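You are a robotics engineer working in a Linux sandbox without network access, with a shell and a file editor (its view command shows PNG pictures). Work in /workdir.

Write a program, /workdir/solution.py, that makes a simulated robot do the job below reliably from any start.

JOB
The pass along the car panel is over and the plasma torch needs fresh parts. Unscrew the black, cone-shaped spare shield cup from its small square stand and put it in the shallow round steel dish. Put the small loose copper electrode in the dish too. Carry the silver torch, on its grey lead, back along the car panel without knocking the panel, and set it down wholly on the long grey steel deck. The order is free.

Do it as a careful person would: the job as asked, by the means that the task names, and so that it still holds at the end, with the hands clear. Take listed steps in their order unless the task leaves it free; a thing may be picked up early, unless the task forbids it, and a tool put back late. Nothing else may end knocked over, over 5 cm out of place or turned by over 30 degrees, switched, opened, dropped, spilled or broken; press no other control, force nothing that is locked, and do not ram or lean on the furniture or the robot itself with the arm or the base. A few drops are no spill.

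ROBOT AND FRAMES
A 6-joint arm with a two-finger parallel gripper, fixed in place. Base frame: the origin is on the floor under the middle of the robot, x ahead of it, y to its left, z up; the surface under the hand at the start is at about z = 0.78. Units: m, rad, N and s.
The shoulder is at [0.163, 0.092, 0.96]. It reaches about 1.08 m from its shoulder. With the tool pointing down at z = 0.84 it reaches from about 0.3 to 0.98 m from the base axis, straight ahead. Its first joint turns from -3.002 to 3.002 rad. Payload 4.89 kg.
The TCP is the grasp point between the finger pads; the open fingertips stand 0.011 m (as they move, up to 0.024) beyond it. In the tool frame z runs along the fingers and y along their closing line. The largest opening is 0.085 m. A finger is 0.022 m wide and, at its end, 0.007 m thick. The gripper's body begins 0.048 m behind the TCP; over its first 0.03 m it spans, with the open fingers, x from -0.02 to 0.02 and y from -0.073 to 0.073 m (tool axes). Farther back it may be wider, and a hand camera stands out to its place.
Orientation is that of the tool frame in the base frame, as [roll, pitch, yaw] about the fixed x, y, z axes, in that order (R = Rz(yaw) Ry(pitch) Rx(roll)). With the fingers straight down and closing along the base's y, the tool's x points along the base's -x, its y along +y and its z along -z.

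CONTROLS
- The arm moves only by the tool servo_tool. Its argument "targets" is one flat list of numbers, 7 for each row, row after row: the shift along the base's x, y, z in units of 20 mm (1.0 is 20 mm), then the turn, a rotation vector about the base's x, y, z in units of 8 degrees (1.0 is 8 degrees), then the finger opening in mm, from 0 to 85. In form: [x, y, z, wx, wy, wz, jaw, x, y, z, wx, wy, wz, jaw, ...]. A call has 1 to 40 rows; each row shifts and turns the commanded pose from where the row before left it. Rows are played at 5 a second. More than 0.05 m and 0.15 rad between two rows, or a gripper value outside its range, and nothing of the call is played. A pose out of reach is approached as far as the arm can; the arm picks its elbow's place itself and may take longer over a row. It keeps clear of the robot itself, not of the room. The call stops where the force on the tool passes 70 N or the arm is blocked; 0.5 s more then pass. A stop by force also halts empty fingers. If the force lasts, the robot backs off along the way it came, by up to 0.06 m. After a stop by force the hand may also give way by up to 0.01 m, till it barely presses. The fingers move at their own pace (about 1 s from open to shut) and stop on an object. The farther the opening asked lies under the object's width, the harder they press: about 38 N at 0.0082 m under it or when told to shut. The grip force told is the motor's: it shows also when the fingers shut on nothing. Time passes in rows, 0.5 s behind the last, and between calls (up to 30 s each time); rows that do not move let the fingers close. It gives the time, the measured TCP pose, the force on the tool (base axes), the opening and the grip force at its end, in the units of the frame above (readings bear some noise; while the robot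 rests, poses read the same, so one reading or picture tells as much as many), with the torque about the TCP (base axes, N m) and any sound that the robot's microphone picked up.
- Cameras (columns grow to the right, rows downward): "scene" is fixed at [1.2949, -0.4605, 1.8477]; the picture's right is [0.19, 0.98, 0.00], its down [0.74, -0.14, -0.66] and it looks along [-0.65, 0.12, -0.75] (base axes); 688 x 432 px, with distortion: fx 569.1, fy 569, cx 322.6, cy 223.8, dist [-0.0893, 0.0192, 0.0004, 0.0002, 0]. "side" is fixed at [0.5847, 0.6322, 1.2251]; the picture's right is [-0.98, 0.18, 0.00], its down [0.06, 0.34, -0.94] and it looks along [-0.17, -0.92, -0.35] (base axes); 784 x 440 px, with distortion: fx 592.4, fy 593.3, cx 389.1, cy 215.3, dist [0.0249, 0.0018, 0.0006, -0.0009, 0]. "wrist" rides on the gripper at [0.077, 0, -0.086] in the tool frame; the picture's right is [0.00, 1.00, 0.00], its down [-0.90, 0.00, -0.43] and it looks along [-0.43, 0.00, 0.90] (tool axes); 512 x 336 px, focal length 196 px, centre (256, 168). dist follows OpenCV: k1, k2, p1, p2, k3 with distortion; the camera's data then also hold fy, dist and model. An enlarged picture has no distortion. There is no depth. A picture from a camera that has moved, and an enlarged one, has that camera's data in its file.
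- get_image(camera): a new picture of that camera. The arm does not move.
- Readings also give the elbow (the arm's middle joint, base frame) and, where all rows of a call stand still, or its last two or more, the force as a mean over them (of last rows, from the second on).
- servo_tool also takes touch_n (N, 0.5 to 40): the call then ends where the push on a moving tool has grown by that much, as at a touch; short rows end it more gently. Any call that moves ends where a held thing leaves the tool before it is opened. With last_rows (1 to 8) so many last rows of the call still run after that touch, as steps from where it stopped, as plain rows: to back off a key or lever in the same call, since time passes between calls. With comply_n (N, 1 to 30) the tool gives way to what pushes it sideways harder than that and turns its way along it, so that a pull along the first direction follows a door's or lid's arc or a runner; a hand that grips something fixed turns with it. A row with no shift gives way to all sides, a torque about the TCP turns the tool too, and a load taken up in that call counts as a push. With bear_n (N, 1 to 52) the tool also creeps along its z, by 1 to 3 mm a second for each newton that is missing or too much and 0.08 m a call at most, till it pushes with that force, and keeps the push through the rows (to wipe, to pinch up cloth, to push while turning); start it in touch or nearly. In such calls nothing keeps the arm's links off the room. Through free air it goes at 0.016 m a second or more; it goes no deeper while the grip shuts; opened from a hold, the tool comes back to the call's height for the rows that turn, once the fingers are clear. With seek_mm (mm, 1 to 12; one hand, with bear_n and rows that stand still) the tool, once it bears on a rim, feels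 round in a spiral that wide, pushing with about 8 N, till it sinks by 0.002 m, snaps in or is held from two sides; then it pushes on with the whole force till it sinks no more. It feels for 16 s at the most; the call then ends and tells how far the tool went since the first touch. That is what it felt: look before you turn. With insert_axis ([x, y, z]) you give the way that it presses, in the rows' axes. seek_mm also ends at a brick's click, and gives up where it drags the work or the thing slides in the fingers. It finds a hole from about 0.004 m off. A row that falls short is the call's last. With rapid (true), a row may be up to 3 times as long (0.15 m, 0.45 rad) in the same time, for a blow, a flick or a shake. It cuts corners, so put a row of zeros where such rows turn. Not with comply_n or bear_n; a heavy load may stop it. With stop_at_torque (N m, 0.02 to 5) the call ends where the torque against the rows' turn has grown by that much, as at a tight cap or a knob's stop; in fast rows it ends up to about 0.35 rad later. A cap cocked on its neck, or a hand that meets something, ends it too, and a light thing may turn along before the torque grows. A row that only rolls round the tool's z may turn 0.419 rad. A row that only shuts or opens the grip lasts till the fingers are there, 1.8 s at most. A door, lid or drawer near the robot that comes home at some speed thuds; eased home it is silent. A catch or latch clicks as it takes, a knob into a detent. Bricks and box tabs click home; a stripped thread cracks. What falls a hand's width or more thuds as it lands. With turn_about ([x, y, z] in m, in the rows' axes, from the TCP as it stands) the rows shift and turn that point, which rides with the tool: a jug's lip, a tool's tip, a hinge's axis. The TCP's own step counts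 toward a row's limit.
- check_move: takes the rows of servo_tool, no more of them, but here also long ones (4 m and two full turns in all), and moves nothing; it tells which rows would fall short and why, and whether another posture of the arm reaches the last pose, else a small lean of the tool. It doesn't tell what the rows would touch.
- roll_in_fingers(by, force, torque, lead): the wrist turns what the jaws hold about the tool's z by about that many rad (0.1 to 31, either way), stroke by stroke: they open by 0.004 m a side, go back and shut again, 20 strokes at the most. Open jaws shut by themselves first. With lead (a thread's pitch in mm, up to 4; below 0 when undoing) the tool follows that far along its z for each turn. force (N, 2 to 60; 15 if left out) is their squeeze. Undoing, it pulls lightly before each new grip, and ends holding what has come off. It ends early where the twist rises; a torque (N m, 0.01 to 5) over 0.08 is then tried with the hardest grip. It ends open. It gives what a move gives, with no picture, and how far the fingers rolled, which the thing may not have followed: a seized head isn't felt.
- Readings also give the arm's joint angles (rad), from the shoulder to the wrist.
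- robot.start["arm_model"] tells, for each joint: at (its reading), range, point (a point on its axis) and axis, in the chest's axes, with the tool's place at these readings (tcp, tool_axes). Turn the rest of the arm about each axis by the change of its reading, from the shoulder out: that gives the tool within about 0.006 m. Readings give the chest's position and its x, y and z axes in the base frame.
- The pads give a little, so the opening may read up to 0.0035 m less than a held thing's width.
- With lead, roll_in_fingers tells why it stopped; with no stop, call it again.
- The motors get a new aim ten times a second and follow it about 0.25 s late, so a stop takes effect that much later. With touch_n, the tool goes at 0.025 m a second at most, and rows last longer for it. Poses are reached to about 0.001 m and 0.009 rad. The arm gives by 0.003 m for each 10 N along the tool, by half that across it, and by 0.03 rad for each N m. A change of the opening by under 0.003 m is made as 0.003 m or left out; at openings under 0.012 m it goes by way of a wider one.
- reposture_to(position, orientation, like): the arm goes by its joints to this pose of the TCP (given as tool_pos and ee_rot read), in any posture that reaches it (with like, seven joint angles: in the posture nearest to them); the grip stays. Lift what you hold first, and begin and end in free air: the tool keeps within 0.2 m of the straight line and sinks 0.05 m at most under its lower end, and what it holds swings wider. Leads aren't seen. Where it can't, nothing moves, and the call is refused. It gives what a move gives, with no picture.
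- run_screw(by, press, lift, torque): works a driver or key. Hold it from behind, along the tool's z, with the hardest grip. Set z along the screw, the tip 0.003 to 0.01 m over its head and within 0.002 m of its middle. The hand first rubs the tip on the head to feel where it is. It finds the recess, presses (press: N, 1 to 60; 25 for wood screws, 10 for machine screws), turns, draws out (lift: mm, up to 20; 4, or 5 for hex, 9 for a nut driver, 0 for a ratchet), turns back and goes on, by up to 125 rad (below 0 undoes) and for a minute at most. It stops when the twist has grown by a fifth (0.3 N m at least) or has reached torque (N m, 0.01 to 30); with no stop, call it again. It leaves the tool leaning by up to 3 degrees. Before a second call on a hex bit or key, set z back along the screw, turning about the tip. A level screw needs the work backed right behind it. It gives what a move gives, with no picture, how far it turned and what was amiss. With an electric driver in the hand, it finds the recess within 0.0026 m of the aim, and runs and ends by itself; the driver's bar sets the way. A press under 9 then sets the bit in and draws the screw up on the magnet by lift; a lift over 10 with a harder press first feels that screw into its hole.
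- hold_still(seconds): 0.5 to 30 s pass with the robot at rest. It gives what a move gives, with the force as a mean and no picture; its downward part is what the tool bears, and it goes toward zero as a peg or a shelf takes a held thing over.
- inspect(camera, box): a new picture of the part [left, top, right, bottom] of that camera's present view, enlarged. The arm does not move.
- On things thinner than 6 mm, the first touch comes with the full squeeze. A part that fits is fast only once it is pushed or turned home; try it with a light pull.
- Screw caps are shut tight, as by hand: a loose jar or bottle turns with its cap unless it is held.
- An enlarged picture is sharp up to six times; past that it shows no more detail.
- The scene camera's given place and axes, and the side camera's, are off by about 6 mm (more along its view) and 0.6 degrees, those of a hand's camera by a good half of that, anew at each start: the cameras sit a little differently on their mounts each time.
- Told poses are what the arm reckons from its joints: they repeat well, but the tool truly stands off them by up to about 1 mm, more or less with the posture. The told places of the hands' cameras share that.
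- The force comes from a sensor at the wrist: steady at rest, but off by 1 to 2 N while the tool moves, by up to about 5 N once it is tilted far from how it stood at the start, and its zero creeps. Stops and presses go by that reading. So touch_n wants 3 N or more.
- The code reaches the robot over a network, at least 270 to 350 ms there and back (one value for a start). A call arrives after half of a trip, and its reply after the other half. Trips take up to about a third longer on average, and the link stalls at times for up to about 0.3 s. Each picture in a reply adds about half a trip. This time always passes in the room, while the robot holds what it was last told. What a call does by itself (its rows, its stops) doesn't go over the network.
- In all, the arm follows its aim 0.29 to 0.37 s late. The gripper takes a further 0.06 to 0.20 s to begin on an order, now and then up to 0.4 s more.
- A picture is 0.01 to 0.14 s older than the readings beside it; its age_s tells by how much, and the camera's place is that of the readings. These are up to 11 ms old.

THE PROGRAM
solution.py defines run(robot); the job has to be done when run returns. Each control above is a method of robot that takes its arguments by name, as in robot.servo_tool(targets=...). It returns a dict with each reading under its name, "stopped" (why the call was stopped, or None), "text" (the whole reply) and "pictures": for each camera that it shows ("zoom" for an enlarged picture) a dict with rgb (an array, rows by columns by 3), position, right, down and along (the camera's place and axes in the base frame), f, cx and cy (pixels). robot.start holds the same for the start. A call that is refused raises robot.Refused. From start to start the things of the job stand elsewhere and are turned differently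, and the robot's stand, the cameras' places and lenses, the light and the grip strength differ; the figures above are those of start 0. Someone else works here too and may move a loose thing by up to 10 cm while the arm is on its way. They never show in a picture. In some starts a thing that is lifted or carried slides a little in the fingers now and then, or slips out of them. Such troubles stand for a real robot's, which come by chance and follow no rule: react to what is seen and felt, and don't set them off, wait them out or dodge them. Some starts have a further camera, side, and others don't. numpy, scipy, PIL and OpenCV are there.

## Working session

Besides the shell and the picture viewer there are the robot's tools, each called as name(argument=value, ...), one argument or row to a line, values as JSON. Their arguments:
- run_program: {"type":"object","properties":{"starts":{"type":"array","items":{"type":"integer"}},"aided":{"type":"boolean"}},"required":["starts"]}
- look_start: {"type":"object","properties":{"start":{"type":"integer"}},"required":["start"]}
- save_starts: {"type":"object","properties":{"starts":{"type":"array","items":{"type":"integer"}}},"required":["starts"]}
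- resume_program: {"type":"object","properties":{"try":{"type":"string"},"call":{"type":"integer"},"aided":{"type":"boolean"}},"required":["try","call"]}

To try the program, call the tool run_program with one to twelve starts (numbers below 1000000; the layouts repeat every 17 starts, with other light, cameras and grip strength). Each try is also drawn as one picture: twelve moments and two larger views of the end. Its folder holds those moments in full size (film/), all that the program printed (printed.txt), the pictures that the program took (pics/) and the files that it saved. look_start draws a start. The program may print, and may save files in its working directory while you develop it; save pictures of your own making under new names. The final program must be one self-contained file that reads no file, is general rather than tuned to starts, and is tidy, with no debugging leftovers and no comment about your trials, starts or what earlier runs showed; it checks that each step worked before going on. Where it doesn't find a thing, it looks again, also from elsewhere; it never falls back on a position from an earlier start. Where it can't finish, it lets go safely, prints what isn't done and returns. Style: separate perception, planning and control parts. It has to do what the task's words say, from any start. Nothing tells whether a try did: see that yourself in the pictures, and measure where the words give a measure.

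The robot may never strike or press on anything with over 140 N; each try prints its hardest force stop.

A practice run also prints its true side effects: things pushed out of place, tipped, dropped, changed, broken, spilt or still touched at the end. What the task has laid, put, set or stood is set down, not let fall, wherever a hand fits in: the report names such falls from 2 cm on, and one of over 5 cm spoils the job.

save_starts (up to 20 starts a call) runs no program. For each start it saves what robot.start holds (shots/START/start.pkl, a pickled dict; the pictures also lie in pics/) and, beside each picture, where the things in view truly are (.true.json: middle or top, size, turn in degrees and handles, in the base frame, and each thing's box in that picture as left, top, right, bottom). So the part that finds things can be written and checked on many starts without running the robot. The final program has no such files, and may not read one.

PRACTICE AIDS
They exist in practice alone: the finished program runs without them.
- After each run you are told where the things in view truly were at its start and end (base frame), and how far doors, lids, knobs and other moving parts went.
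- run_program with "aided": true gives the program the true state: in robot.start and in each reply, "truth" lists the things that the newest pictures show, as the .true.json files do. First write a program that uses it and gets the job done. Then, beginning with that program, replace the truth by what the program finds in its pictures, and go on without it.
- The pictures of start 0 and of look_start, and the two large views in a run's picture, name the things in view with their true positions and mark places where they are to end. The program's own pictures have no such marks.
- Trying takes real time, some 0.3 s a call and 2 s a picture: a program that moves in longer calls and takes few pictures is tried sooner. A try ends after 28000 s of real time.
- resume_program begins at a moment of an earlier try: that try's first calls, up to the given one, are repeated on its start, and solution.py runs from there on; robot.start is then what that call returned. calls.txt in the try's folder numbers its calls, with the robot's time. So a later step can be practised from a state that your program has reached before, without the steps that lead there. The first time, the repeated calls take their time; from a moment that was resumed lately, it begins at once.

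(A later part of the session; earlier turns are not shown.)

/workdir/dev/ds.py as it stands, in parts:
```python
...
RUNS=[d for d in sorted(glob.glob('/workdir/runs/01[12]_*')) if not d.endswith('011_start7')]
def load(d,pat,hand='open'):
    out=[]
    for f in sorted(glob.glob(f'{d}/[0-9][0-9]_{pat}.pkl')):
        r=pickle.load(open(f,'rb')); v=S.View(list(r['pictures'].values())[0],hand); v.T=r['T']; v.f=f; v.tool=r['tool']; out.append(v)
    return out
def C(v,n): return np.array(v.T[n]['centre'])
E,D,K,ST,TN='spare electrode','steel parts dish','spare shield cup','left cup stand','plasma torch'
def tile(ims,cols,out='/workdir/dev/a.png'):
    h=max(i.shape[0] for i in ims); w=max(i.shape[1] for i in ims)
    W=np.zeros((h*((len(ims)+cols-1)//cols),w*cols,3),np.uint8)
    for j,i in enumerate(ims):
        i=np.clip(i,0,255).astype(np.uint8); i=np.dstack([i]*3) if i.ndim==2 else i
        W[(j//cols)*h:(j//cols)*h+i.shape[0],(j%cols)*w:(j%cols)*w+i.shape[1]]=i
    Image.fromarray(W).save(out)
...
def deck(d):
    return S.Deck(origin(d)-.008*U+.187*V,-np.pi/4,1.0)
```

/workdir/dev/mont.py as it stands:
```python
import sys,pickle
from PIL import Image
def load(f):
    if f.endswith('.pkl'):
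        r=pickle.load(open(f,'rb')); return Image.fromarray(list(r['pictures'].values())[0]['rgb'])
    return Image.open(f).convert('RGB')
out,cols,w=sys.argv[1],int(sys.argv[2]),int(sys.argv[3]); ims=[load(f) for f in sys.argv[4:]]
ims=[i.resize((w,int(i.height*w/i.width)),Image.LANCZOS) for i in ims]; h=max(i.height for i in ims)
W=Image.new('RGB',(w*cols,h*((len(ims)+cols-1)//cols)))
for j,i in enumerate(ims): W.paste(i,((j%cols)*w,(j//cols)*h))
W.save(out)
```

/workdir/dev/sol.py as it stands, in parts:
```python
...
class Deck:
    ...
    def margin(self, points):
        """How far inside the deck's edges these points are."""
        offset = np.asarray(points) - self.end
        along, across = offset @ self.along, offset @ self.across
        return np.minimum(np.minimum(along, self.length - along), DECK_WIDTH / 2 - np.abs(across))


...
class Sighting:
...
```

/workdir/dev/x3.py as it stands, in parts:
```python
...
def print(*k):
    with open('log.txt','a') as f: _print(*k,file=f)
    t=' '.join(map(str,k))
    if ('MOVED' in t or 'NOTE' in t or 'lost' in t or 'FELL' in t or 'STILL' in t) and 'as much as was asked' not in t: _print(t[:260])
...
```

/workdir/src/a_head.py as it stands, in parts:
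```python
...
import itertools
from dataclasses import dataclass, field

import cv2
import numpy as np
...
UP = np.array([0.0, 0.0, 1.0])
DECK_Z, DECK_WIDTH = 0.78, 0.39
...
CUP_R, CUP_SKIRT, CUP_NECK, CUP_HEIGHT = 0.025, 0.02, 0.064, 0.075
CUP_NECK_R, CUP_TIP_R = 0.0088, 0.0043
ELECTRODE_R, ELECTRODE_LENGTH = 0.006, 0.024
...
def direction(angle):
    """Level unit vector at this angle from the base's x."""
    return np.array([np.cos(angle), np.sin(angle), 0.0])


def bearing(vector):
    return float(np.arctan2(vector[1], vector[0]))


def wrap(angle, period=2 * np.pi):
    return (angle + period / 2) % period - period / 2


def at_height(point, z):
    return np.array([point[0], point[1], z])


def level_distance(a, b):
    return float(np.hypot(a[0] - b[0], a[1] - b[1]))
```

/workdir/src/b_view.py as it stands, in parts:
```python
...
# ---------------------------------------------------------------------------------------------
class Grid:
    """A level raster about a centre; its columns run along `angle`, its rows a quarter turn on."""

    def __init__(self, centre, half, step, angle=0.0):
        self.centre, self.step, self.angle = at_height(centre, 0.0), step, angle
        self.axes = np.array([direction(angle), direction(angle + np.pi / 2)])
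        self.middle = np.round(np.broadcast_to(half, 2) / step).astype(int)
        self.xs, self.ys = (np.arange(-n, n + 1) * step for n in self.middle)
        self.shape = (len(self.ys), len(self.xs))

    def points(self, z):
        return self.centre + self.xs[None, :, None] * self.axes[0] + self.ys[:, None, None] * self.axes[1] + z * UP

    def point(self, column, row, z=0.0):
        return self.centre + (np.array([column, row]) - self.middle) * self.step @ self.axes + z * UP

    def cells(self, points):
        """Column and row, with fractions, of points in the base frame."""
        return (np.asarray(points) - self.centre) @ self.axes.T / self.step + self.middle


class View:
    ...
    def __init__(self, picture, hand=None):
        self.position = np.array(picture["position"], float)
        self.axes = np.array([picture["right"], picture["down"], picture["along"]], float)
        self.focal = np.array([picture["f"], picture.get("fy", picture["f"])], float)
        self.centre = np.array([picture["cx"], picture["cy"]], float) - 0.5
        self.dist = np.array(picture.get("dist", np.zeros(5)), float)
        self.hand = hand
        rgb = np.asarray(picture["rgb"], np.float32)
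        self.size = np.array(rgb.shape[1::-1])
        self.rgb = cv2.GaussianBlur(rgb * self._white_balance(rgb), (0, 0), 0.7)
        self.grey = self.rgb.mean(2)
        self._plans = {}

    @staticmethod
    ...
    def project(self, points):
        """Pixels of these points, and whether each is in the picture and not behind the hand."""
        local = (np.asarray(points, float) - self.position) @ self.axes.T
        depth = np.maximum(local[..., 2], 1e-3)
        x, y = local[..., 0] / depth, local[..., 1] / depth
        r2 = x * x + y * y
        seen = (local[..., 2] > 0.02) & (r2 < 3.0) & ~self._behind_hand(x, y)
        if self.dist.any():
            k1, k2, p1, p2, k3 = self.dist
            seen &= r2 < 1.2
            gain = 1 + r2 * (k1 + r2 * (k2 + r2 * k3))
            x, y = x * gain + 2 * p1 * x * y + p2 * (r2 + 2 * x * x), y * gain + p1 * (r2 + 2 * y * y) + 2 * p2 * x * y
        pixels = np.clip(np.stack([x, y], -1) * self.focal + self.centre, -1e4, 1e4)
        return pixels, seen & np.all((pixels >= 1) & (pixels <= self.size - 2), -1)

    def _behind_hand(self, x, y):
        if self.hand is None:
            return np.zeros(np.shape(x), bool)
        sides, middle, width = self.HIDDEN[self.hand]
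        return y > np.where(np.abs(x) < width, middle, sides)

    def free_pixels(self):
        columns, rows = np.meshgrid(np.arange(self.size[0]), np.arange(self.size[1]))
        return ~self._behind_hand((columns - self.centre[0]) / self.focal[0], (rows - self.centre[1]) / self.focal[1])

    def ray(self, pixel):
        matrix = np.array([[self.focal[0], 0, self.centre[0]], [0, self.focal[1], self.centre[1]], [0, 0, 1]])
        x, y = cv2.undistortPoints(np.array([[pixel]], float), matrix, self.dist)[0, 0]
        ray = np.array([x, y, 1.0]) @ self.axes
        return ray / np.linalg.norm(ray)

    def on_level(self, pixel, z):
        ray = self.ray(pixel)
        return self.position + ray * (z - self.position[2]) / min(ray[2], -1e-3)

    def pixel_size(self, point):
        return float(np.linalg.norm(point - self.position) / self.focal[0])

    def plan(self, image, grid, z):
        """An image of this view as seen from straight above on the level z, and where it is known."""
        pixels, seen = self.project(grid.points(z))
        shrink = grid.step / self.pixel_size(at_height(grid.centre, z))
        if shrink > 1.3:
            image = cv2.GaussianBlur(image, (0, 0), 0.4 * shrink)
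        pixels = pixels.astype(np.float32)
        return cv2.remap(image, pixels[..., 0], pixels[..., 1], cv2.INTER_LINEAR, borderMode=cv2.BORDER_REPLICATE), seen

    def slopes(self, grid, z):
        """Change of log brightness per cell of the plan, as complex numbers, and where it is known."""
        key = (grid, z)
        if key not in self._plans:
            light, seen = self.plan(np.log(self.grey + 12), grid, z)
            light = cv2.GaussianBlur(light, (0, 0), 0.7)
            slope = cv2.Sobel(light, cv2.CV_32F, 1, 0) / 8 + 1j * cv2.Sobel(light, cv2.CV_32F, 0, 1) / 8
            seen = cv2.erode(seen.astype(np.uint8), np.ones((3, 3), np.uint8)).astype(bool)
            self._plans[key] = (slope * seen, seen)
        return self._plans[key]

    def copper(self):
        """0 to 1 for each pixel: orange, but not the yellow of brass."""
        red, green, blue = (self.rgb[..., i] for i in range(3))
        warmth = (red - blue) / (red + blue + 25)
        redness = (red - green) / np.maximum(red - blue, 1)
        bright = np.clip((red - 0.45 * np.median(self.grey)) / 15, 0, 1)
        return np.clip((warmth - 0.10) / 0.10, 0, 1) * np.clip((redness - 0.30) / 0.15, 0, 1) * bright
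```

View /workdir/dev/a.png

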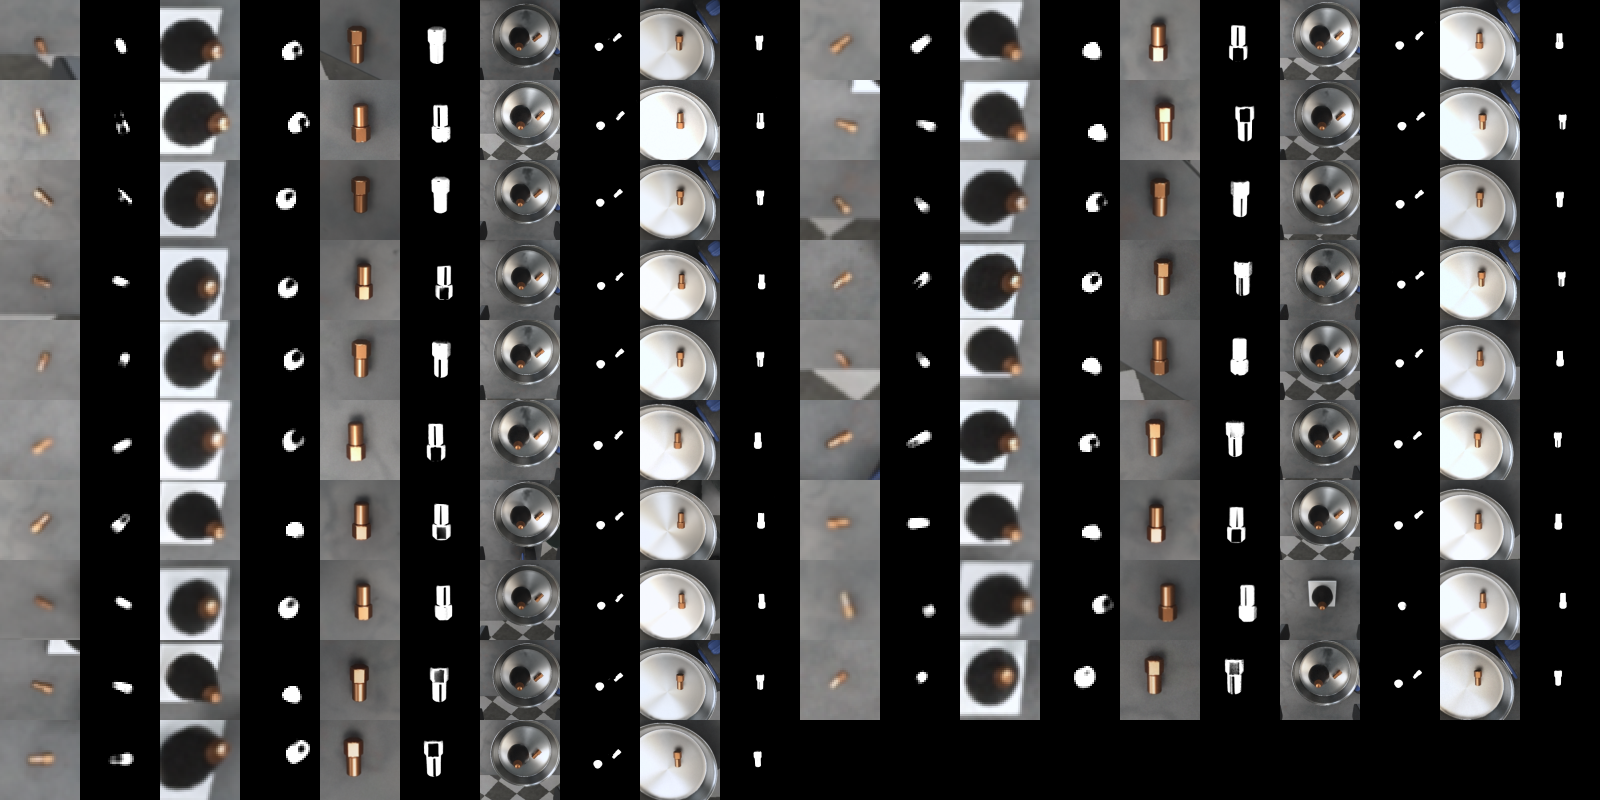

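```bash
cd /workdir && python3 - <<'E'
s=open('src/b_view.py').read()
s=s.replace('''    def copper(self):
        """0 to 1''','''    @cached_property
    def copper(self):
        """0 to 1''')
s=s.replace('''        self.grey = self.rgb.mean(2)
''','''        self.grey = self.rgb.mean(2)
        self.light = np.log(self.grey + 12)
''')
s=s.replace("self.plan(np.log(self.grey + 12), grid, z)","self.plan(self.light, grid, z)")
s=s.replace('''        pixels = pixels.astype(np.float32)
        return cv2.remap(image, pixels[..., 0], pixels[..., 1], cv2.INTER_LINEAR, borderMode=cv2.BORDER_REPLICATE), seen
''','''        return sample(image, pixels), seen
''')
s=s.replace('''class Grid:''','''def sample(image, pixels):
    """The image's values at a two-dimensional array of pixels."""
    pixels = pixels.astype(np.float32)
    return cv2.remap(image, pixels[..., 0], pixels[..., 1], cv2.INTER_LINEAR, borderMode=cv2.BORDER_REPLICATE)


class Grid:''')
s=s.replace('''        pixels = np.clip(np.stack([x, y], -1) * self.focal + self.centre, -1e4, 1e4)
        return pixels, seen & np.all((pixels >= 1) & (pixels <= self.size - 2), -1)

    def _behind_hand(self, x, y):
        if self.hand is None:
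            return np.zeros(np.shape(x), bool)
        sides, middle, width = self.HIDDEN[self.hand]
        return y > np.where(np.abs(x) < width, middle, sides)

    def free_pixels(self):
        columns, rows = np.meshgrid(np.arange(self.size[0]), np.arange(self.size[1]))
        return ~self._behind_hand((columns - self.centre[0]) / self.focal[0], (rows - self.centre[1]) / self.focal[1])

    def ray(self, pixel):
        matrix = np.array([[self.focal[0], 0, self.centre[0]], [0, self.focal[1], self.centre[1]], [0, 0, 1]])
        x, y = cv2.undistortPoints(np.array([[pixel]], float), matrix, self.dist)[0, 0]
        ray = np.array([x, y, 1.0]) @ self.axes
        return ray / np.linalg.norm(ray)

    def on_level(self, pixel, z):
        ray = self.ray(pixel)
        return self.position + ray * (z - self.position[2]) / min(ray[2], -1e-3)
''','''        pixels = np.clip(np.stack([x, y], -1) * self.focal + self.centre, -1e4, 1e4)
        return pixels, seen & self.shows(pixels)

    def shows(self, pixels):
        inside = np.all((pixels >= 1) & (pixels <= self.size - 2), -1)
        if self.hand is None:
            return inside
        sides, middle, width = self.HIDDEN[self.hand]
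        slopes = (pixels - self.centre) / self.focal
        return inside & (slopes[..., 1] < np.where(np.abs(slopes[..., 0]) < width, middle, sides))

    def on_level(self, pixels, z):
        """Where the rays through these pixels meet the level z."""
        matrix = np.array([[self.focal[0], 0, self.centre[0]], [0, self.focal[1], self.centre[1]], [0, 0, 1]])
        slopes = cv2.undistortPoints(np.asarray(pixels, float).reshape(-1, 1, 2), matrix, self.dist)[:, 0]
        rays = slopes @ self.axes[:2] + self.axes[2]
        return self.position + rays * (z - self.position[2]) / np.minimum(rays[:, 2:], -1e-3)
''')
s=s.replace("(r2 < 3.0) & ~self._behind_hand(x, y)","(r2 < 3.0)")
open('src/b_view.py','w').write(s)
s=open('src/a_head.py').read()
s=s.replace("from dataclasses import dataclass, field\n","from dataclasses import dataclass\nfrom functools import cached_property\n")
open('src/a_head.py','w').write(s)
E
cat > src/e_parts.py <<'E'


# ---------------------------------------------------------------------------------------------
# Perception: the cup and the electrode
# ---------------------------------------------------------------------------------------------
@dataclass
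class Cup:
    mouth: np.ndarray
    axis: np.ndarray
    score: float = 0.0

    BODY = ((0.0, CUP_R), (CUP_SKIRT, CUP_R), (CUP_NECK, CUP_NECK_R))
    TIP = ((CUP_NECK, CUP_NECK_R), (CUP_HEIGHT, CUP_TIP_R))

    @classmethod
    def lying(cls, centre, angle, floor):
        """On its cone's side, with the tip toward `angle`."""
        slant = np.arctan2(CUP_R - CUP_NECK_R, CUP_NECK - CUP_SKIRT)
        axis = np.cos(slant) * direction(angle) - np.sin(slant) * UP
        return cls(at_height(centre, floor + CUP_R * np.cos(slant)) - CUP_SKIRT * axis, axis)

    @property
    def upright(self):
        return self.axis[2] > 0.9

    @property
    def centre(self):
        return self.mouth + 0.4 * CUP_HEIGHT * self.axis

    def silhouette(self, view, profile):
        """The convex outline, in pixels, of rings of the cup given by height and radius."""
        first = np.cross(self.axis, [1.0, 0.0, 0.0] if self.upright else UP)
        first /= np.linalg.norm(first)
        turns = np.linspace(0, 2 * np.pi, 40, endpoint=False)[:, None]
        ring = np.cos(turns) * first + np.sin(turns) * np.cross(self.axis, first)
        points = np.concatenate([self.mouth + height * self.axis + radius * ring for height, radius in profile])
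        return cv2.convexHull(view.project(points)[0].astype(np.float32))[:, 0]


def edge_contrast(view, image, polygon, blur):
    """At the visible points all round a convex polygon: the image just outside less the image just inside."""
    closed = np.vstack([polygon, polygon[:1]])
    run = np.concatenate([[0], np.cumsum(np.linalg.norm(np.diff(closed, axis=0), axis=1))])
    marks = np.linspace(0, run[-1], 60, endpoint=False)
    points = np.stack([np.interp(marks, run, closed[:, i]) for i in (0, 1)], 1)
    tangents = np.roll(points, -1, 0) - np.roll(points, 1, 0)
    normals = tangents[:, ::-1] * [1, -1] / (np.linalg.norm(tangents, axis=1, keepdims=True) + 1e-9)
    values = sample(image, points + np.array([0.33, 0.67, 1.0, -0.33, -0.67, -1.0])[:, None, None] * blur * normals)
    return (values[:3].mean(0) - values[3:].mean(0))[view.shows(points)]


def cup_score(views, cup, blur):
    """Up to 1: a dark cone against lighter ground, and a copper tip."""
    body, tip = [], []
    for view in views:
        if view.project(cup.centre)[1]:
            pixels = max(2.0, blur / view.pixel_size(cup.centre))
            body.extend(np.tanh(edge_contrast(view, view.light, cup.silhouette(view, Cup.BODY), pixels) / 0.5))
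            tip.extend(-edge_contrast(view, view.copper, cup.silhouette(view, Cup.TIP), pixels))
    return (0.65 * np.sum(body) + 0.35 * np.sum(tip)) / max(len(body), 20 + 25 * len(views))


def settle_cup(views, cup, floor, blur):
    """The cup, moved (and turned, if it lies) to where it fits the views best."""
    def moved(x):
        if cup.upright:
            place = cup.mouth + [x[0] * blur, x[1] * blur, 0]
            return Cup(at_height(place, cup.mouth[2]), UP)
        place = cup.mouth + CUP_SKIRT * cup.axis + [x[0] * blur, x[1] * blur, 0]
        return Cup.lying(place, bearing(cup.axis) + 30 * x[2] * blur, floor(cup.centre))

    size = 2 if cup.upright else 3
    fit = minimize(lambda x: -cup_score(views, moved(x), blur), np.zeros(size), method="Nelder-Mead",
                   options={"initial_simplex": np.vstack([np.zeros(size), np.eye(size)]), "xatol": 0.03, "fatol": 1})
    best = moved(fit.x)
    best.score = -fit.fun
    return best


def dark_spots(views, deck, near, reach):
    """Up to five places over the deck that all views find dark."""
    grid = Grid(near, reach + 0.03, 0.004)
    total, count = np.zeros(grid.shape, np.float32), np.zeros(grid.shape, np.float32)
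    for view in views:
        grey, seen = view.plan(view.grey, grid, DECK_Z + 0.03)
        ground = seen & (deck.margin(grid.points(DECK_Z)) > 0)
        if ground.any():
            total += seen * np.clip(1 - grey / np.percentile(grey[ground], 65), 0, 1)
            count += seen
    dark = cv2.GaussianBlur(total / np.maximum(count, 1), (0, 0), 2.0)
    dark[(deck.margin(grid.points(DECK_Z)) < 0.01) | (np.hypot(*np.meshgrid(grid.xs, grid.ys)) > reach)] = 0
    peaks = np.argwhere((dark == cv2.dilate(dark, np.ones((9, 9), np.uint8))) & (dark > 0.3))
    return [grid.point(column, row) for row, column in sorted(peaks, key=lambda p: -dark[tuple(p)])[:5]]


def find_cup(views, deck, near, reach, floor):
    """The cup, standing or lying on the height that `floor` gives for its place, or None."""
    guesses = []
    for spot in dark_spots(views, deck, near, reach):
        guesses.append(Cup(at_height(spot, floor(spot)), UP))
        lying = [Cup.lying(spot, angle, floor(spot)) for angle in np.radians(np.arange(0, 360, 20))]
        guesses.append(max(lying, key=lambda cup: cup_score(views, cup, 0.008)))
    cups = [settle_cup(views, settle_cup(views, cup, floor, 0.008), floor, 0.002) for cup in guesses]
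    return max(cups, key=lambda cup: cup.score, default=None)


def copper_pieces(view, floor, cup):
    """Copper patches of about the electrode's size, other than the cup's tip."""
    mask = (view.copper > 0.35).astype(np.uint8)
    if cup is not None and view.project(cup.centre)[1]:
        wider = [(height + 0.004 * np.sign(height - 0.07), radius + 0.007) for height, radius in Cup.TIP]
        cv2.fillConvexPoly(mask, np.round(cup.silhouette(view, wider)).astype(np.int32), 0)
    bridge = int(np.clip(0.005 * view.focal[0] / (view.position[2] - DECK_Z), 2, 30)) | 1
    mask = cv2.morphologyEx(mask, cv2.MORPH_CLOSE, np.ones((bridge, bridge), np.uint8))
    pieces = []
    for contour in cv2.findContours(mask, cv2.RETR_EXTERNAL, cv2.CHAIN_APPROX_SIMPLE)[0]:
        corners = (contour + np.array([[0.5, 0.5], [0.5, -0.5], [-0.5, 0.5], [-0.5, -0.5]])).reshape(-1, 2)
        hull = cv2.convexHull(corners.astype(np.float32))[:, 0]
        if cv2.contourArea(hull) < 5 or not view.shows(hull.mean(0)):
            continue
        z = floor(view.on_level(hull.mean(0), DECK_Z + 2 * ELECTRODE_R)[0]) + ELECTRODE_R
        shape = cv2.moments((view.on_level(hull, z)[:, :2] * 1000).astype(np.float32))
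        size = shape["m00"] / (2e6 * ELECTRODE_R * ELECTRODE_LENGTH)
        if 0.15 < size < 2.5:
            centre = np.array([shape["m10"] / shape["m00"] / 1000, shape["m01"] / shape["m00"] / 1000, z])
            angle = np.arctan2(2 * shape["mu11"], shape["mu20"] - shape["mu02"]) / 2
            pieces.append(Sighting(centre, float(angle), min(size, 1 / size)))
    return pieces


def find_electrode(views, deck, near, reach, floor, cup):
    """The copper piece on the deck or in the dish that the views agree on, as the nearest view shows it."""
    pieces = [(view, piece) for view in views for piece in copper_pieces(view, floor, cup)
              if deck.margin(piece.centre) > -0.01 and level_distance(piece.centre, near) < reach]
    best = None
    for _, piece in pieces:
        alike = {view: other for view, other in pieces if level_distance(piece.centre, other.centre) < 0.02}
        witnesses = sum(bool(view.project(piece.centre)[1]) for view in views)
        score = sum(other.score for other in alike.values()) / max(witnesses, (len(views) + 1) / 2)
        if best is None or score > best.score:
            nearest = alike[min(alike, key=lambda view: view.pixel_size(piece.centre) / alike[view].score)]
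            best = Sighting(nearest.centre, nearest.angle, score)
    return best
E
cat > dev/t_cup.py <<'E'
from ds import *
for d in RUNS:
    k=deck(d); out=[]; t=time.time()
    for pat in ('sweep','deck','c','cz','dish2','dish2z','deck2'):
        vs=load(d,pat)
        if pat in('c','cz'): vs=vs[-2:] if pat=='cz' else vs[-1:]
        c=C(vs[-1],K); near,reach=(k.point(.4,0),.5) if 'deck' in pat or pat=='sweep' else (c+[.02,.01,0],.13)
        fl=lambda p:S.STAND_TOP_Z if S.level_distance(p,C(vs[-1],ST))<.035 else S.DISH_FLOOR_Z if S.level_distance(p,C(vs[-1],D))<.065 else .78
        s=S.find_cup(vs,k,near,reach,fl)
        k2=deck(d); m=k2.margin; k2.margin=lambda p:np.where(np.linalg.norm((p-c)[...,:2],axis=-1)>.08,m(p),-1)
        s2=S.find_cup(vs,k2,near,reach,fl)
        out.append('none' if s is None else f'{S.level_distance(s.centre,c)*1e3:4.1f}{" " if s.upright else "L"}{s.score:.2f}/{s2.score if s2 else 0:.2f}')
    print(d[-7:],' | '.join(out),f'{time.time()-t:.1f}')
E
cat > dev/t_el.py <<'E'
from ds import *
for d in RUNS:
    k=deck(d); out=[]; t=time.time()
    for pat in ('sweep','deck','e','ez','elow','dish1','dish1z','dish2','dish2z','deck2'):
        vs=load(d,pat)
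        if pat[0]=='e': vs=vs[-1:]
        c=C(vs[-1],E); near,reach=(k.point(.4,0),.6) if 'deck' in pat or pat=='sweep' else (c+[.02,.01,0],.13)
        fl=lambda p:S.STAND_TOP_Z if S.level_distance(p,C(vs[-1],ST))<.035 else S.DISH_FLOOR_Z if S.level_distance(p,C(vs[-1],D))<.065 else .78
        cup=S.Cup(C(vs[-1],K)-[0,0,.0375],S.UP)
        s=S.find_electrode(vs,k,near,reach,fl,cup)
        k2=deck(d); m=k2.margin; k2.margin=lambda p:np.where(np.linalg.norm((p-c)[...,:2],axis=-1)>.03,m(p),-1)
        s2=S.find_electrode(vs,k2,near,reach,fl,cup)
        out.append('none         ' if s is None else f'{S.level_distance(s.centre,c)*1e3:2.0f} {np.degrees(S.wrap(s.angle-np.radians(vs[-1].T[E]["yaw"]+90),np.pi)):3.0f} {s.score:.2f}{"/%.2f"%s2.score if s2 else ""}')
    print(d[-7:],' | '.join(out),f'{time.time()-t:.1f}')
E
cd dev && python3 t_el.py; python3 t_cup.py
```

```text
start10  7  -1 0.65 |  6  -4 0.49 |  4  -1 0.97 |  4  -1 0.98 |  3  -1 0.93 |  2   5 0.75 |  4  -1 1.00 |  4   2 0.81 |  4   1 0.95 | none          0.6
start11  1   2 0.06 |  2   2 0.58 |  1   9 0.78 |  3  -0 0.99 |  3   1 0.95 |  1  -1 0.85 |  2   0 0.99 |  1  -5 0.63 |  2   5 0.95 | none          0.5
_start3  2   6 0.28 |  6 -85 0.50 |  2   1 0.89 |  3   1 0.94 |  3   1 0.83 |  1  -0 0.74 |  2  -1 0.94 |  1   6 0.85 |  1   6 0.96 |  7  14 0.91 0.5
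_start4 none          |  7  -5 0.56 |  2   1 0.99 |  3   1 0.99 |  4   0 0.95 |  4   8 0.65 |  4  -0 0.99 |  4   2 0.75 |  5   1 0.96 | none          0.6
_start5 15  10 0.46 |  7  -7 0.64 |  4   0 0.92 |  5  -0 0.94 |  6  -0 0.95 |  7   5 0.73 |  5  -0 0.93 |  5   2 0.83 |  5   2 0.91 |  9   6 0.39 0.6
_start6  4 -16 0.53 |  8 -32 0.39 |  3   0 0.98 |  2  -1 0.96 |  2  -1 0.95 | 10  53 0.34 |  2  -2 0.99 |  1  -1 0.86 |  1   0 0.95 | none          0.6
_start9 12  14 0.26 |  3   7 0.71 |  2  -0 0.91 |  3  -0 0.90 |  2  -0 0.89 |  3  -2 0.70 |  4  -0 0.92 |  2   5 0.75 |  3   4 0.84 |  5  -1 0.21 0.6
start12  9   0 0.42 |  4   5 0.83 |  5   8 0.85 |  3   1 0.89 |  4   0 0.89 |  5   5 0.82 |  3  -1 0.94 |  2  -0 0.84 |  2   1 0.94 |  5   6 0.47 0.6
start13  2  -3 0.47 |  7  10 0.33 |  2   1 0.99 |  1  -0 0.95 |  2   1 1.00 |  4   7 0.68 |  2   0 0.97 |  3   1 0.82 |  3   2 0.94 | none          0.5
start14  8 -32 0.25 |  4  -7 0.65 |  2   0 0.98 |  2  -0 0.99 |  3  -0 0.96 |  3   0 0.81 |  2   1 0.96 |  3   4 0.67 |  3   6 0.89 | none          0.6
start15 17  55 0.16 |  3   0 0.44 |  3   9 0.82 |  3   0 0.95 |  5   0 0.86 |  4  -0 0.82 |  4  -0 0.93 |  3   4 0.80 |  2   5 0.98 |  4 -11 0.16 0.5
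start16  8  -6 0.57 |  4  -1 0.86 |  4   2 0.93 |  4   0 0.94 |  4  -0 0.95 |  5   6 0.74 |  4  -1 0.99 |  4   2 0.81 |  4   1 0.94 | none          0.5
start17  4  -7 0.16 |  1   1 0.73 |  1   0 0.99 |  2   1 1.00 |  2   0 0.94 |  2   1 0.97 |  2  -0 0.96 |  1   3 0.70 |  1   4 0.96 |  9 -66 0.20 0.5
start18 13  26 0.15 |  4   6 0.46 |  3  -2 0.69 |  5  -0 1.00 | none          |  4  -3 0.81 |  5  -4 0.98 |  4   0 0.81 |  4  -1 0.96 |  6  -4 0.75 0.5
start19  6  10 0.41 |  3  -3 0.48 |  2  -1 0.91 |  3   0 0.93 | none          |  4   1 0.67 |  3   4 0.92 |  2   7 0.79 |  2   9 0.85 |  3  16 0.80 0.5
start20 10  18 0.11 | 11 -89 0.28 |  5  -0 0.93 |  5   1 1.00 |  5   2 0.93 |  5  -2 0.73 |  4   0 0.97 | none          | none          | none          0.5
start21  3  -1 0.38 |  7  -6 0.86 |  1   0 0.95 |  2   1 0.97 |  2   1 0.98 |  1   5 0.80 |  3  -0 0.99 |  4  -0 0.89 |  3   2 0.98 | none          0.6
start25 11  -3 0.48 |  7  14 0.34 | 12 -64 0.43 |  5  -0 0.94 |  5  -1 0.93 |  7   4 0.66 |  5   0 0.96 |  5   2 0.83 |  5   2 0.92 |  7   6 0.39 0.5
_start7  7  -0 0.46 |  4  -1 0.48 |  7  11 0.68 |  5   0 0.99 | none          |  5   8 0.72 |  5   3 0.99 |  4   3 0.86 |  4   4 0.97 |  4   3 0.49 0.5
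start10  4.0 0.60/0.16 |  4.8 0.75/0.21 |  4.1 0.71/0.25 |  1.8 0.54/0.14 |  4.2 0.68/0.18 |  4.3 0.70/0.14 |  5.5 0.62/0.25 10.9
start11  2.1 0.74/0.25 |  0.9 0.78/0.23 |  2.0 0.78/0.25 |  1.4 0.61/0.18 |  1.2 0.73/0.15 |  1.4 0.76/0.14 |  1.8L0.24/0.24 8.9
_start3  1.4 0.69/0.21 |  0.6 0.72/0.19 |  1.7 0.82/0.10 |  0.7 0.78/0.09 |  1.4 0.72/0.06 |  1.5 0.77/0.06 |  3.4 0.87/0.20 8.1
_start4  2.6 0.72/0.21 |  3.1 0.76/0.18 |  3.2 0.81/0.18 |  3.0 0.50/0.12 |  4.0 0.76/0.20 |  4.1 0.80/0.22 | 302.5L0.22/0.22 8.7
_start5  7.8 0.54/0.21 |  3.6 0.47/0.16 |  5.1 0.47/0.17 |  6.3 0.32/0.14 |  4.5 0.58/0.20 |  4.5 0.56/0.13 |  6.4 0.73/0.25 9.3
_start6  3.4 0.67/0.18 |  1.9 0.68/0.17 |  2.1 0.76/0.29 |  1.7 0.57/0.17 |  2.0 0.69/0.19 |  2.0 0.75/0.13 |  1.5 0.82/0.24 8.8
_start9  3.1 0.41/0.23 |  8.3 0.43/0.15 |  1.6 0.38/0.19 |  2.9 0.45/0.11 |  3.0 0.52/0.12 |  3.1 0.50/0.12 |  3.8 0.73/0.24 8.1
start12  6.2 0.54/0.20 |  4.4 0.51/0.15 |  3.1 0.53/0.17 |  2.2 0.37/0.14 |  2.7 0.61/0.14 |  2.6 0.56/0.14 |  2.8 0.68/0.24 9.1
start13  1.7 0.72/0.19 |  2.1 0.69/0.17 |  2.3 0.72/0.24 |  0.4 0.66/0.17 |  2.4 0.67/0.22 |  2.2 0.72/0.13 |  2.9 0.76/0.24 9.2
start14  6.3 0.68/0.16 |  4.6 0.62/0.21 |  3.8 0.60/0.27 |  4.0 0.39/0.13 |  3.8 0.66/0.14 |  3.7 0.65/0.12 | 320.5L0.25/0.25 7.5
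start15  2.5 0.59/0.21 |  2.2 0.62/0.16 |  4.8 0.78/0.24 |  4.8 0.45/0.15 |  3.8 0.70/0.21 |  3.8 0.73/0.14 |  0.5 0.62/0.23 9.0
start16  5.3 0.67/0.17 |  4.9 0.70/0.14 |  4.3 0.68/0.17 |  3.1 0.39/0.09 |  4.1 0.69/0.22 |  4.1 0.68/0.09 |  6.4 0.75/0.25 8.8
start17  1.2 0.74/0.19 |  0.6 0.78/0.22 |  0.8 0.79/0.16 |  1.3 0.72/0.05 |  1.0 0.71/0.21 |  1.0 0.74/0.16 |  1.5 0.80/0.20 8.1
start18  3.9 0.72/0.17 |  3.0 0.72/0.17 |  3.1 0.71/0.36 |  2.9 0.46/0.20 |  3.6 0.70/0.11 |  3.6 0.74/0.05 | 10.9L0.84/0.25 8.7
start19  6.2 0.42/0.19 |  5.2 0.52/0.19 |  0.7 0.41/0.11 |  2.6 0.45/0.14 |  3.1 0.53/0.21 |  3.4 0.51/0.17 |  1.2 0.74/0.23 8.7
start20  5.1 0.62/0.21 |  6.4 0.64/0.18 |  4.3 0.69/0.11 |  4.1 0.44/0.13 |  4.9 0.74/0.14 |  4.8 0.79/0.00 |  7.3 0.74/0.18 7.7
start21  3.9 0.78/0.21 |  4.3 0.79/0.27 |  3.4 0.79/0.21 |  1.9 0.55/0.15 |  2.8 0.75/0.20 |  2.9 0.75/0.11 | 226.3L0.25/0.25 9.5
start25  5.1 0.52/0.18 |  4.5 0.69/0.20 |  4.3 0.65/0.25 |  5.8 0.37/0.19 |  4.1 0.65/0.20 |  4.0 0.67/0.13 |  6.3 0.76/0.25 10.0
_start7  5.6 0.54/0.14 |  5.6 0.70/0.18 |  3.8 0.80/0.00 |  3.9 0.41/0.00 |  5.1 0.73/0.08 |  4.9 0.76/0.05 |  6.9L0.34/0.25 7.5
```

```bash
cd /workdir && python3 dev/mont.py dev/a.png 3 512 runs/012_start15/2[5-9]_*.pkl runs/012_start15/3[0-4]_*.pkl runs/012_start13/*_tz.pkl runs/012_start13/*_theld.pkl runs/012_start16/*_tz.pkl runs/012_start16/*_tgrip.pkl
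cd dev; cat > t_cup2.py <<'E'
from ds import *
for d in RUNS:
    k=deck(d); vs=load(d,'cz')[-2:]; c=C(vs[-1],K)
    cs=[S.find_cup([v],k,c,.13,lambda p:S.STAND_TOP_Z) for v in vs]
    print(d[-7:],[(np.round((s.centre-c)[:2]*1e3,1),round(s.score,2)) for s in cs],np.round(((cs[0].centre+cs[1].centre)/2-c)[:2]*1e3,1))
E
python3 t_cup2.py | sed 's/np.float[0-9]*//g;s/array//g'
```

```text
start10 [(([3.8, 1. ]), (0.78)), (([-2. ,  0.1]), (0.8))] [0.9 0.6]
start11 [(([ 1.8, -0.2]), (0.83)), (([-1.6, -0.9]), (0.78))] [ 0.1 -0.6]
_start3 [(([1. , 1.2]), (0.87)), (([ 0.3, -0.5]), (0.83))] [0.7 0.4]
_start4 [(([-0.3,  3.2]), (0.83)), (([ 0.8, -3.9]), (0.84))] [ 0.3 -0.3]
_start5 [(([-3.7, -3.3]), (0.53)), (([4.4, 4.7]), (0.55))] [0.3 0.7]
_start6 [(([-1.7, -1.5]), (0.82)), (([1.1, 1.8]), (0.83))] [-0.3  0.1]
_start9 [(([-1.1,  1.4]), (0.44)), (([3.3, 1.8]), (0.52))] [1.1 1.6]
start12 [(([-3.2, -0. ]), (0.56)), (([3.7, 2.8]), (0.58))] [0.2 1.4]
start13 [(([-2.3, -0.5]), (0.79)), (([ 0.4, -0.6]), (0.81))] [-0.9 -0.6]
start14 [(([-2.2, -3.3]), (0.68)), (([2.7, 3.3]), (0.62))] [0.3 0. ]
start15 [(([ 4.6, -2. ]), (0.85)), (([-2.9,  1.8]), (0.82))] [ 0.8 -0.1]
start16 [(([ 2. , -3.9]), (0.74)), (([-1.5,  2.7]), (0.73))] [ 0.2 -0.6]
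start17 [(([-0.1,  0.8]), (0.83)), (([1.8, 0.6]), (0.8))] [0.8 0.7]
start18 [(([ 2.6, -1.6]), (0.77)), (([-2. , -0.2]), (0.77))] [ 0.3 -0.9]
start19 [(([-0.9,  1.1]), (0.46)), (([ 2.8, -0.1]), (0.54))] [0.9 0.5]
start20 [(([-2.3,  3.4]), (0.78)), (([ 1.9, -3.2]), (0.8))] [-0.2  0.1]
start21 [(([3.1, 1. ]), (0.81)), (([-2. , -0.5]), (0.78))] [0.5 0.3]
start25 [(([-0.1, -4.3]), (0.74)), (([-0.9,  5.8]), (0.69))] [-0.5  0.7]
_start7 [(([ 1.9, -3.3]), (0.83)), (([-2.3,  4.9]), (0.81))] [-0.2  0.8]
```

View /workdir/dev/a.png

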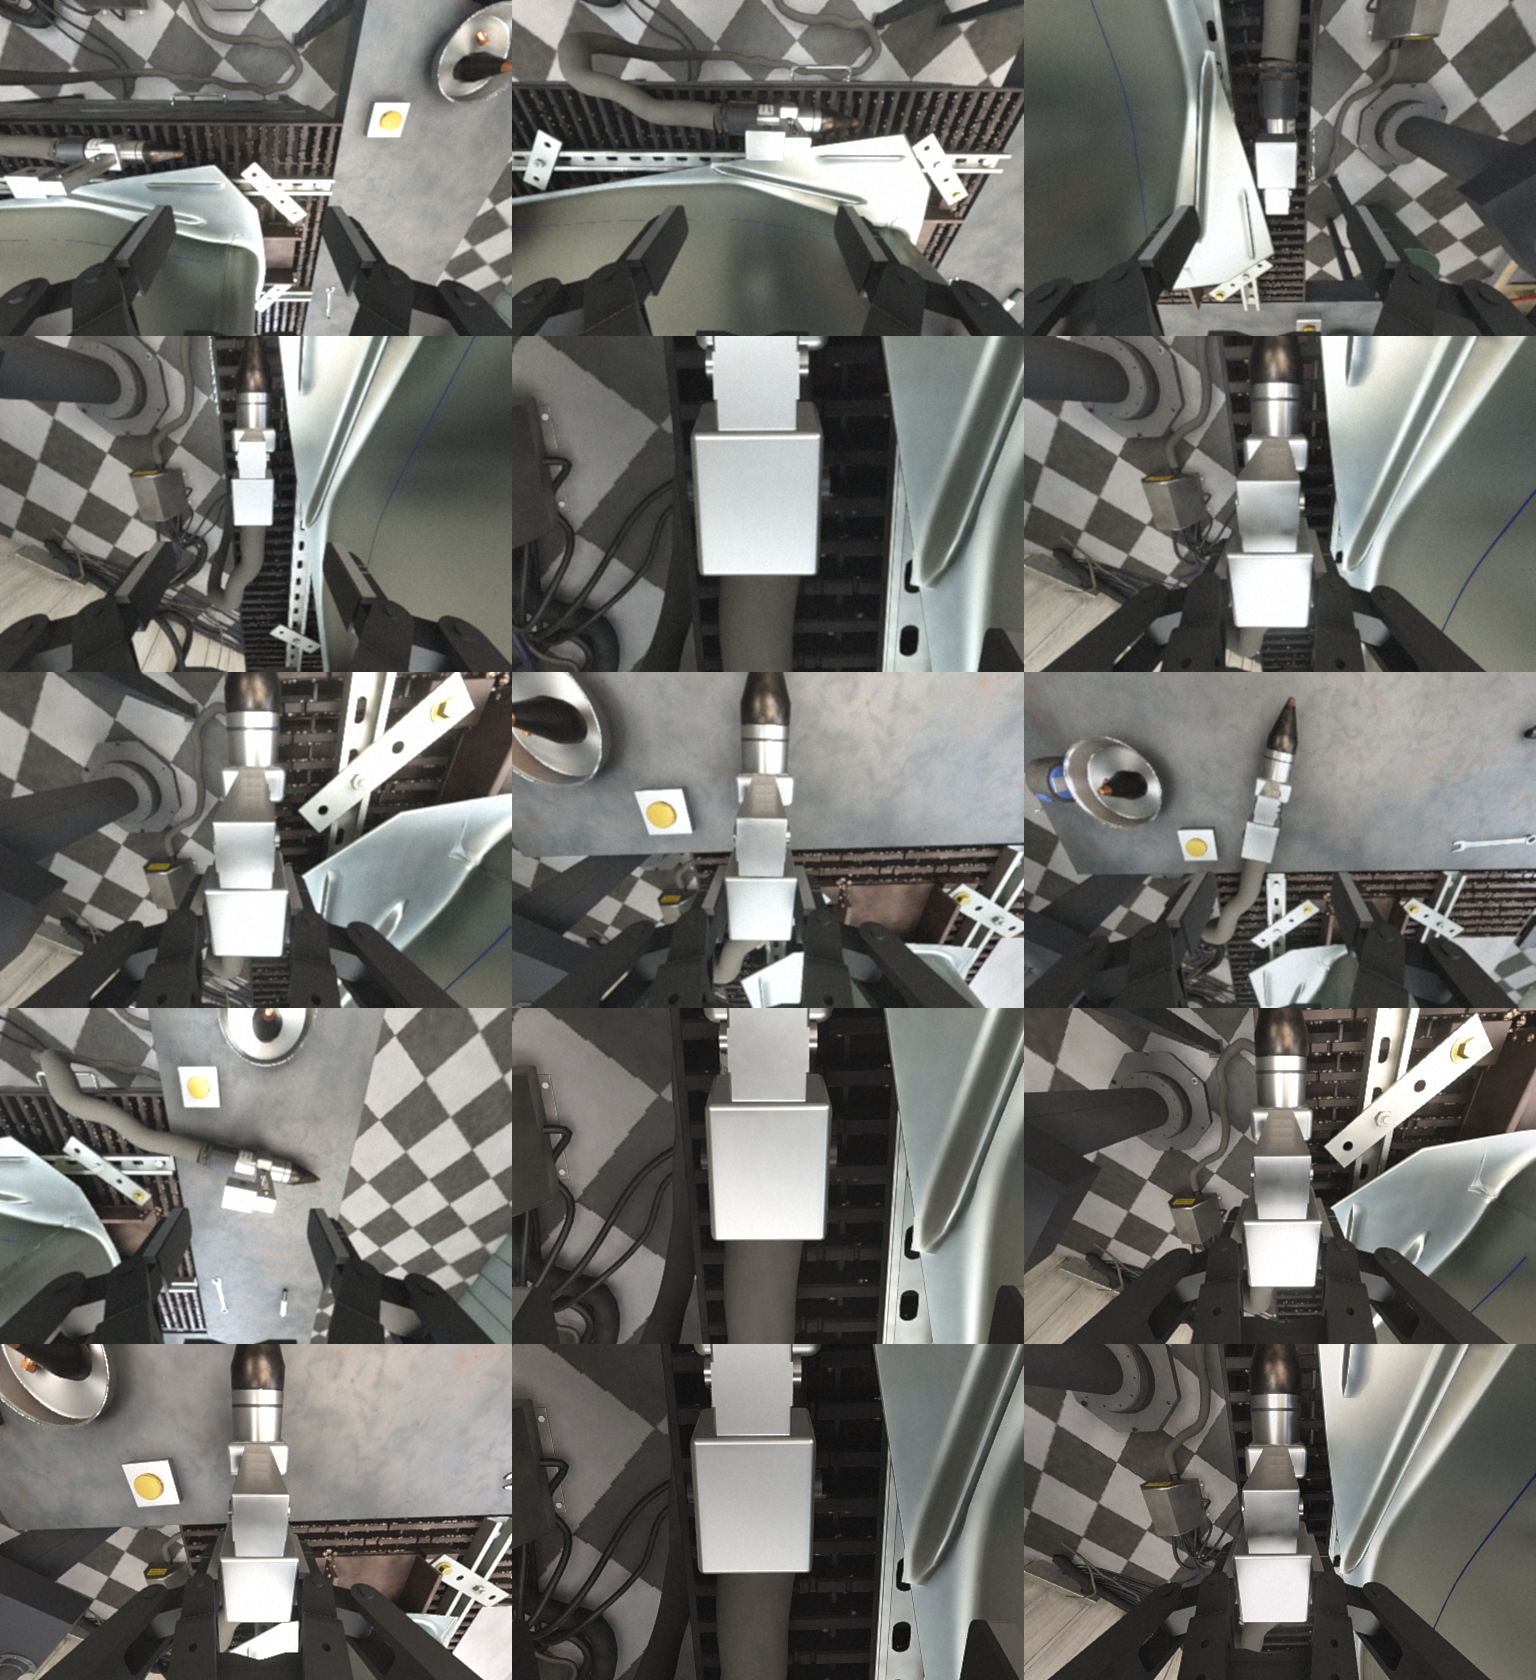

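```bash
cd /workdir/dev && cat > t_tm.py <<'E'
from ds import *
ims=[]
for z in (.962,.945,.81):
  for i in (0,1,2):
    acc=0
    for d in RUNS[7:8]+RUNS[12:13]:
        v=load(d,'t')[i]; a=np.radians(v.T[TN]['yaw']-90); g=S.Grid(C(v,TN)-.021*S.direction(a)+.04*S.direction(a),(.15,.05),.0005,a)
    im=v.plan(v.rgb,g,z)[0].copy()
    for x in np.arange(-.1,.19,.02): cv2.line(im,(int((x-.04)/.0005+g.middle[0]),0),(int((x-.04)/.0005+g.middle[0]),20 if abs(x)>.001 else 60),(255,0,0),1)
    for y in np.arange(-.04,.041,.01): cv2.line(im,(0,int(y/.0005+g.middle[1])),(20,int(y/.0005+g.middle[1])),(255,0,0),1)
    ims.append(im)
tile(ims,3); print(d)
E
python3 t_tm.py
```

```text
/workdir/runs/012_start17
```

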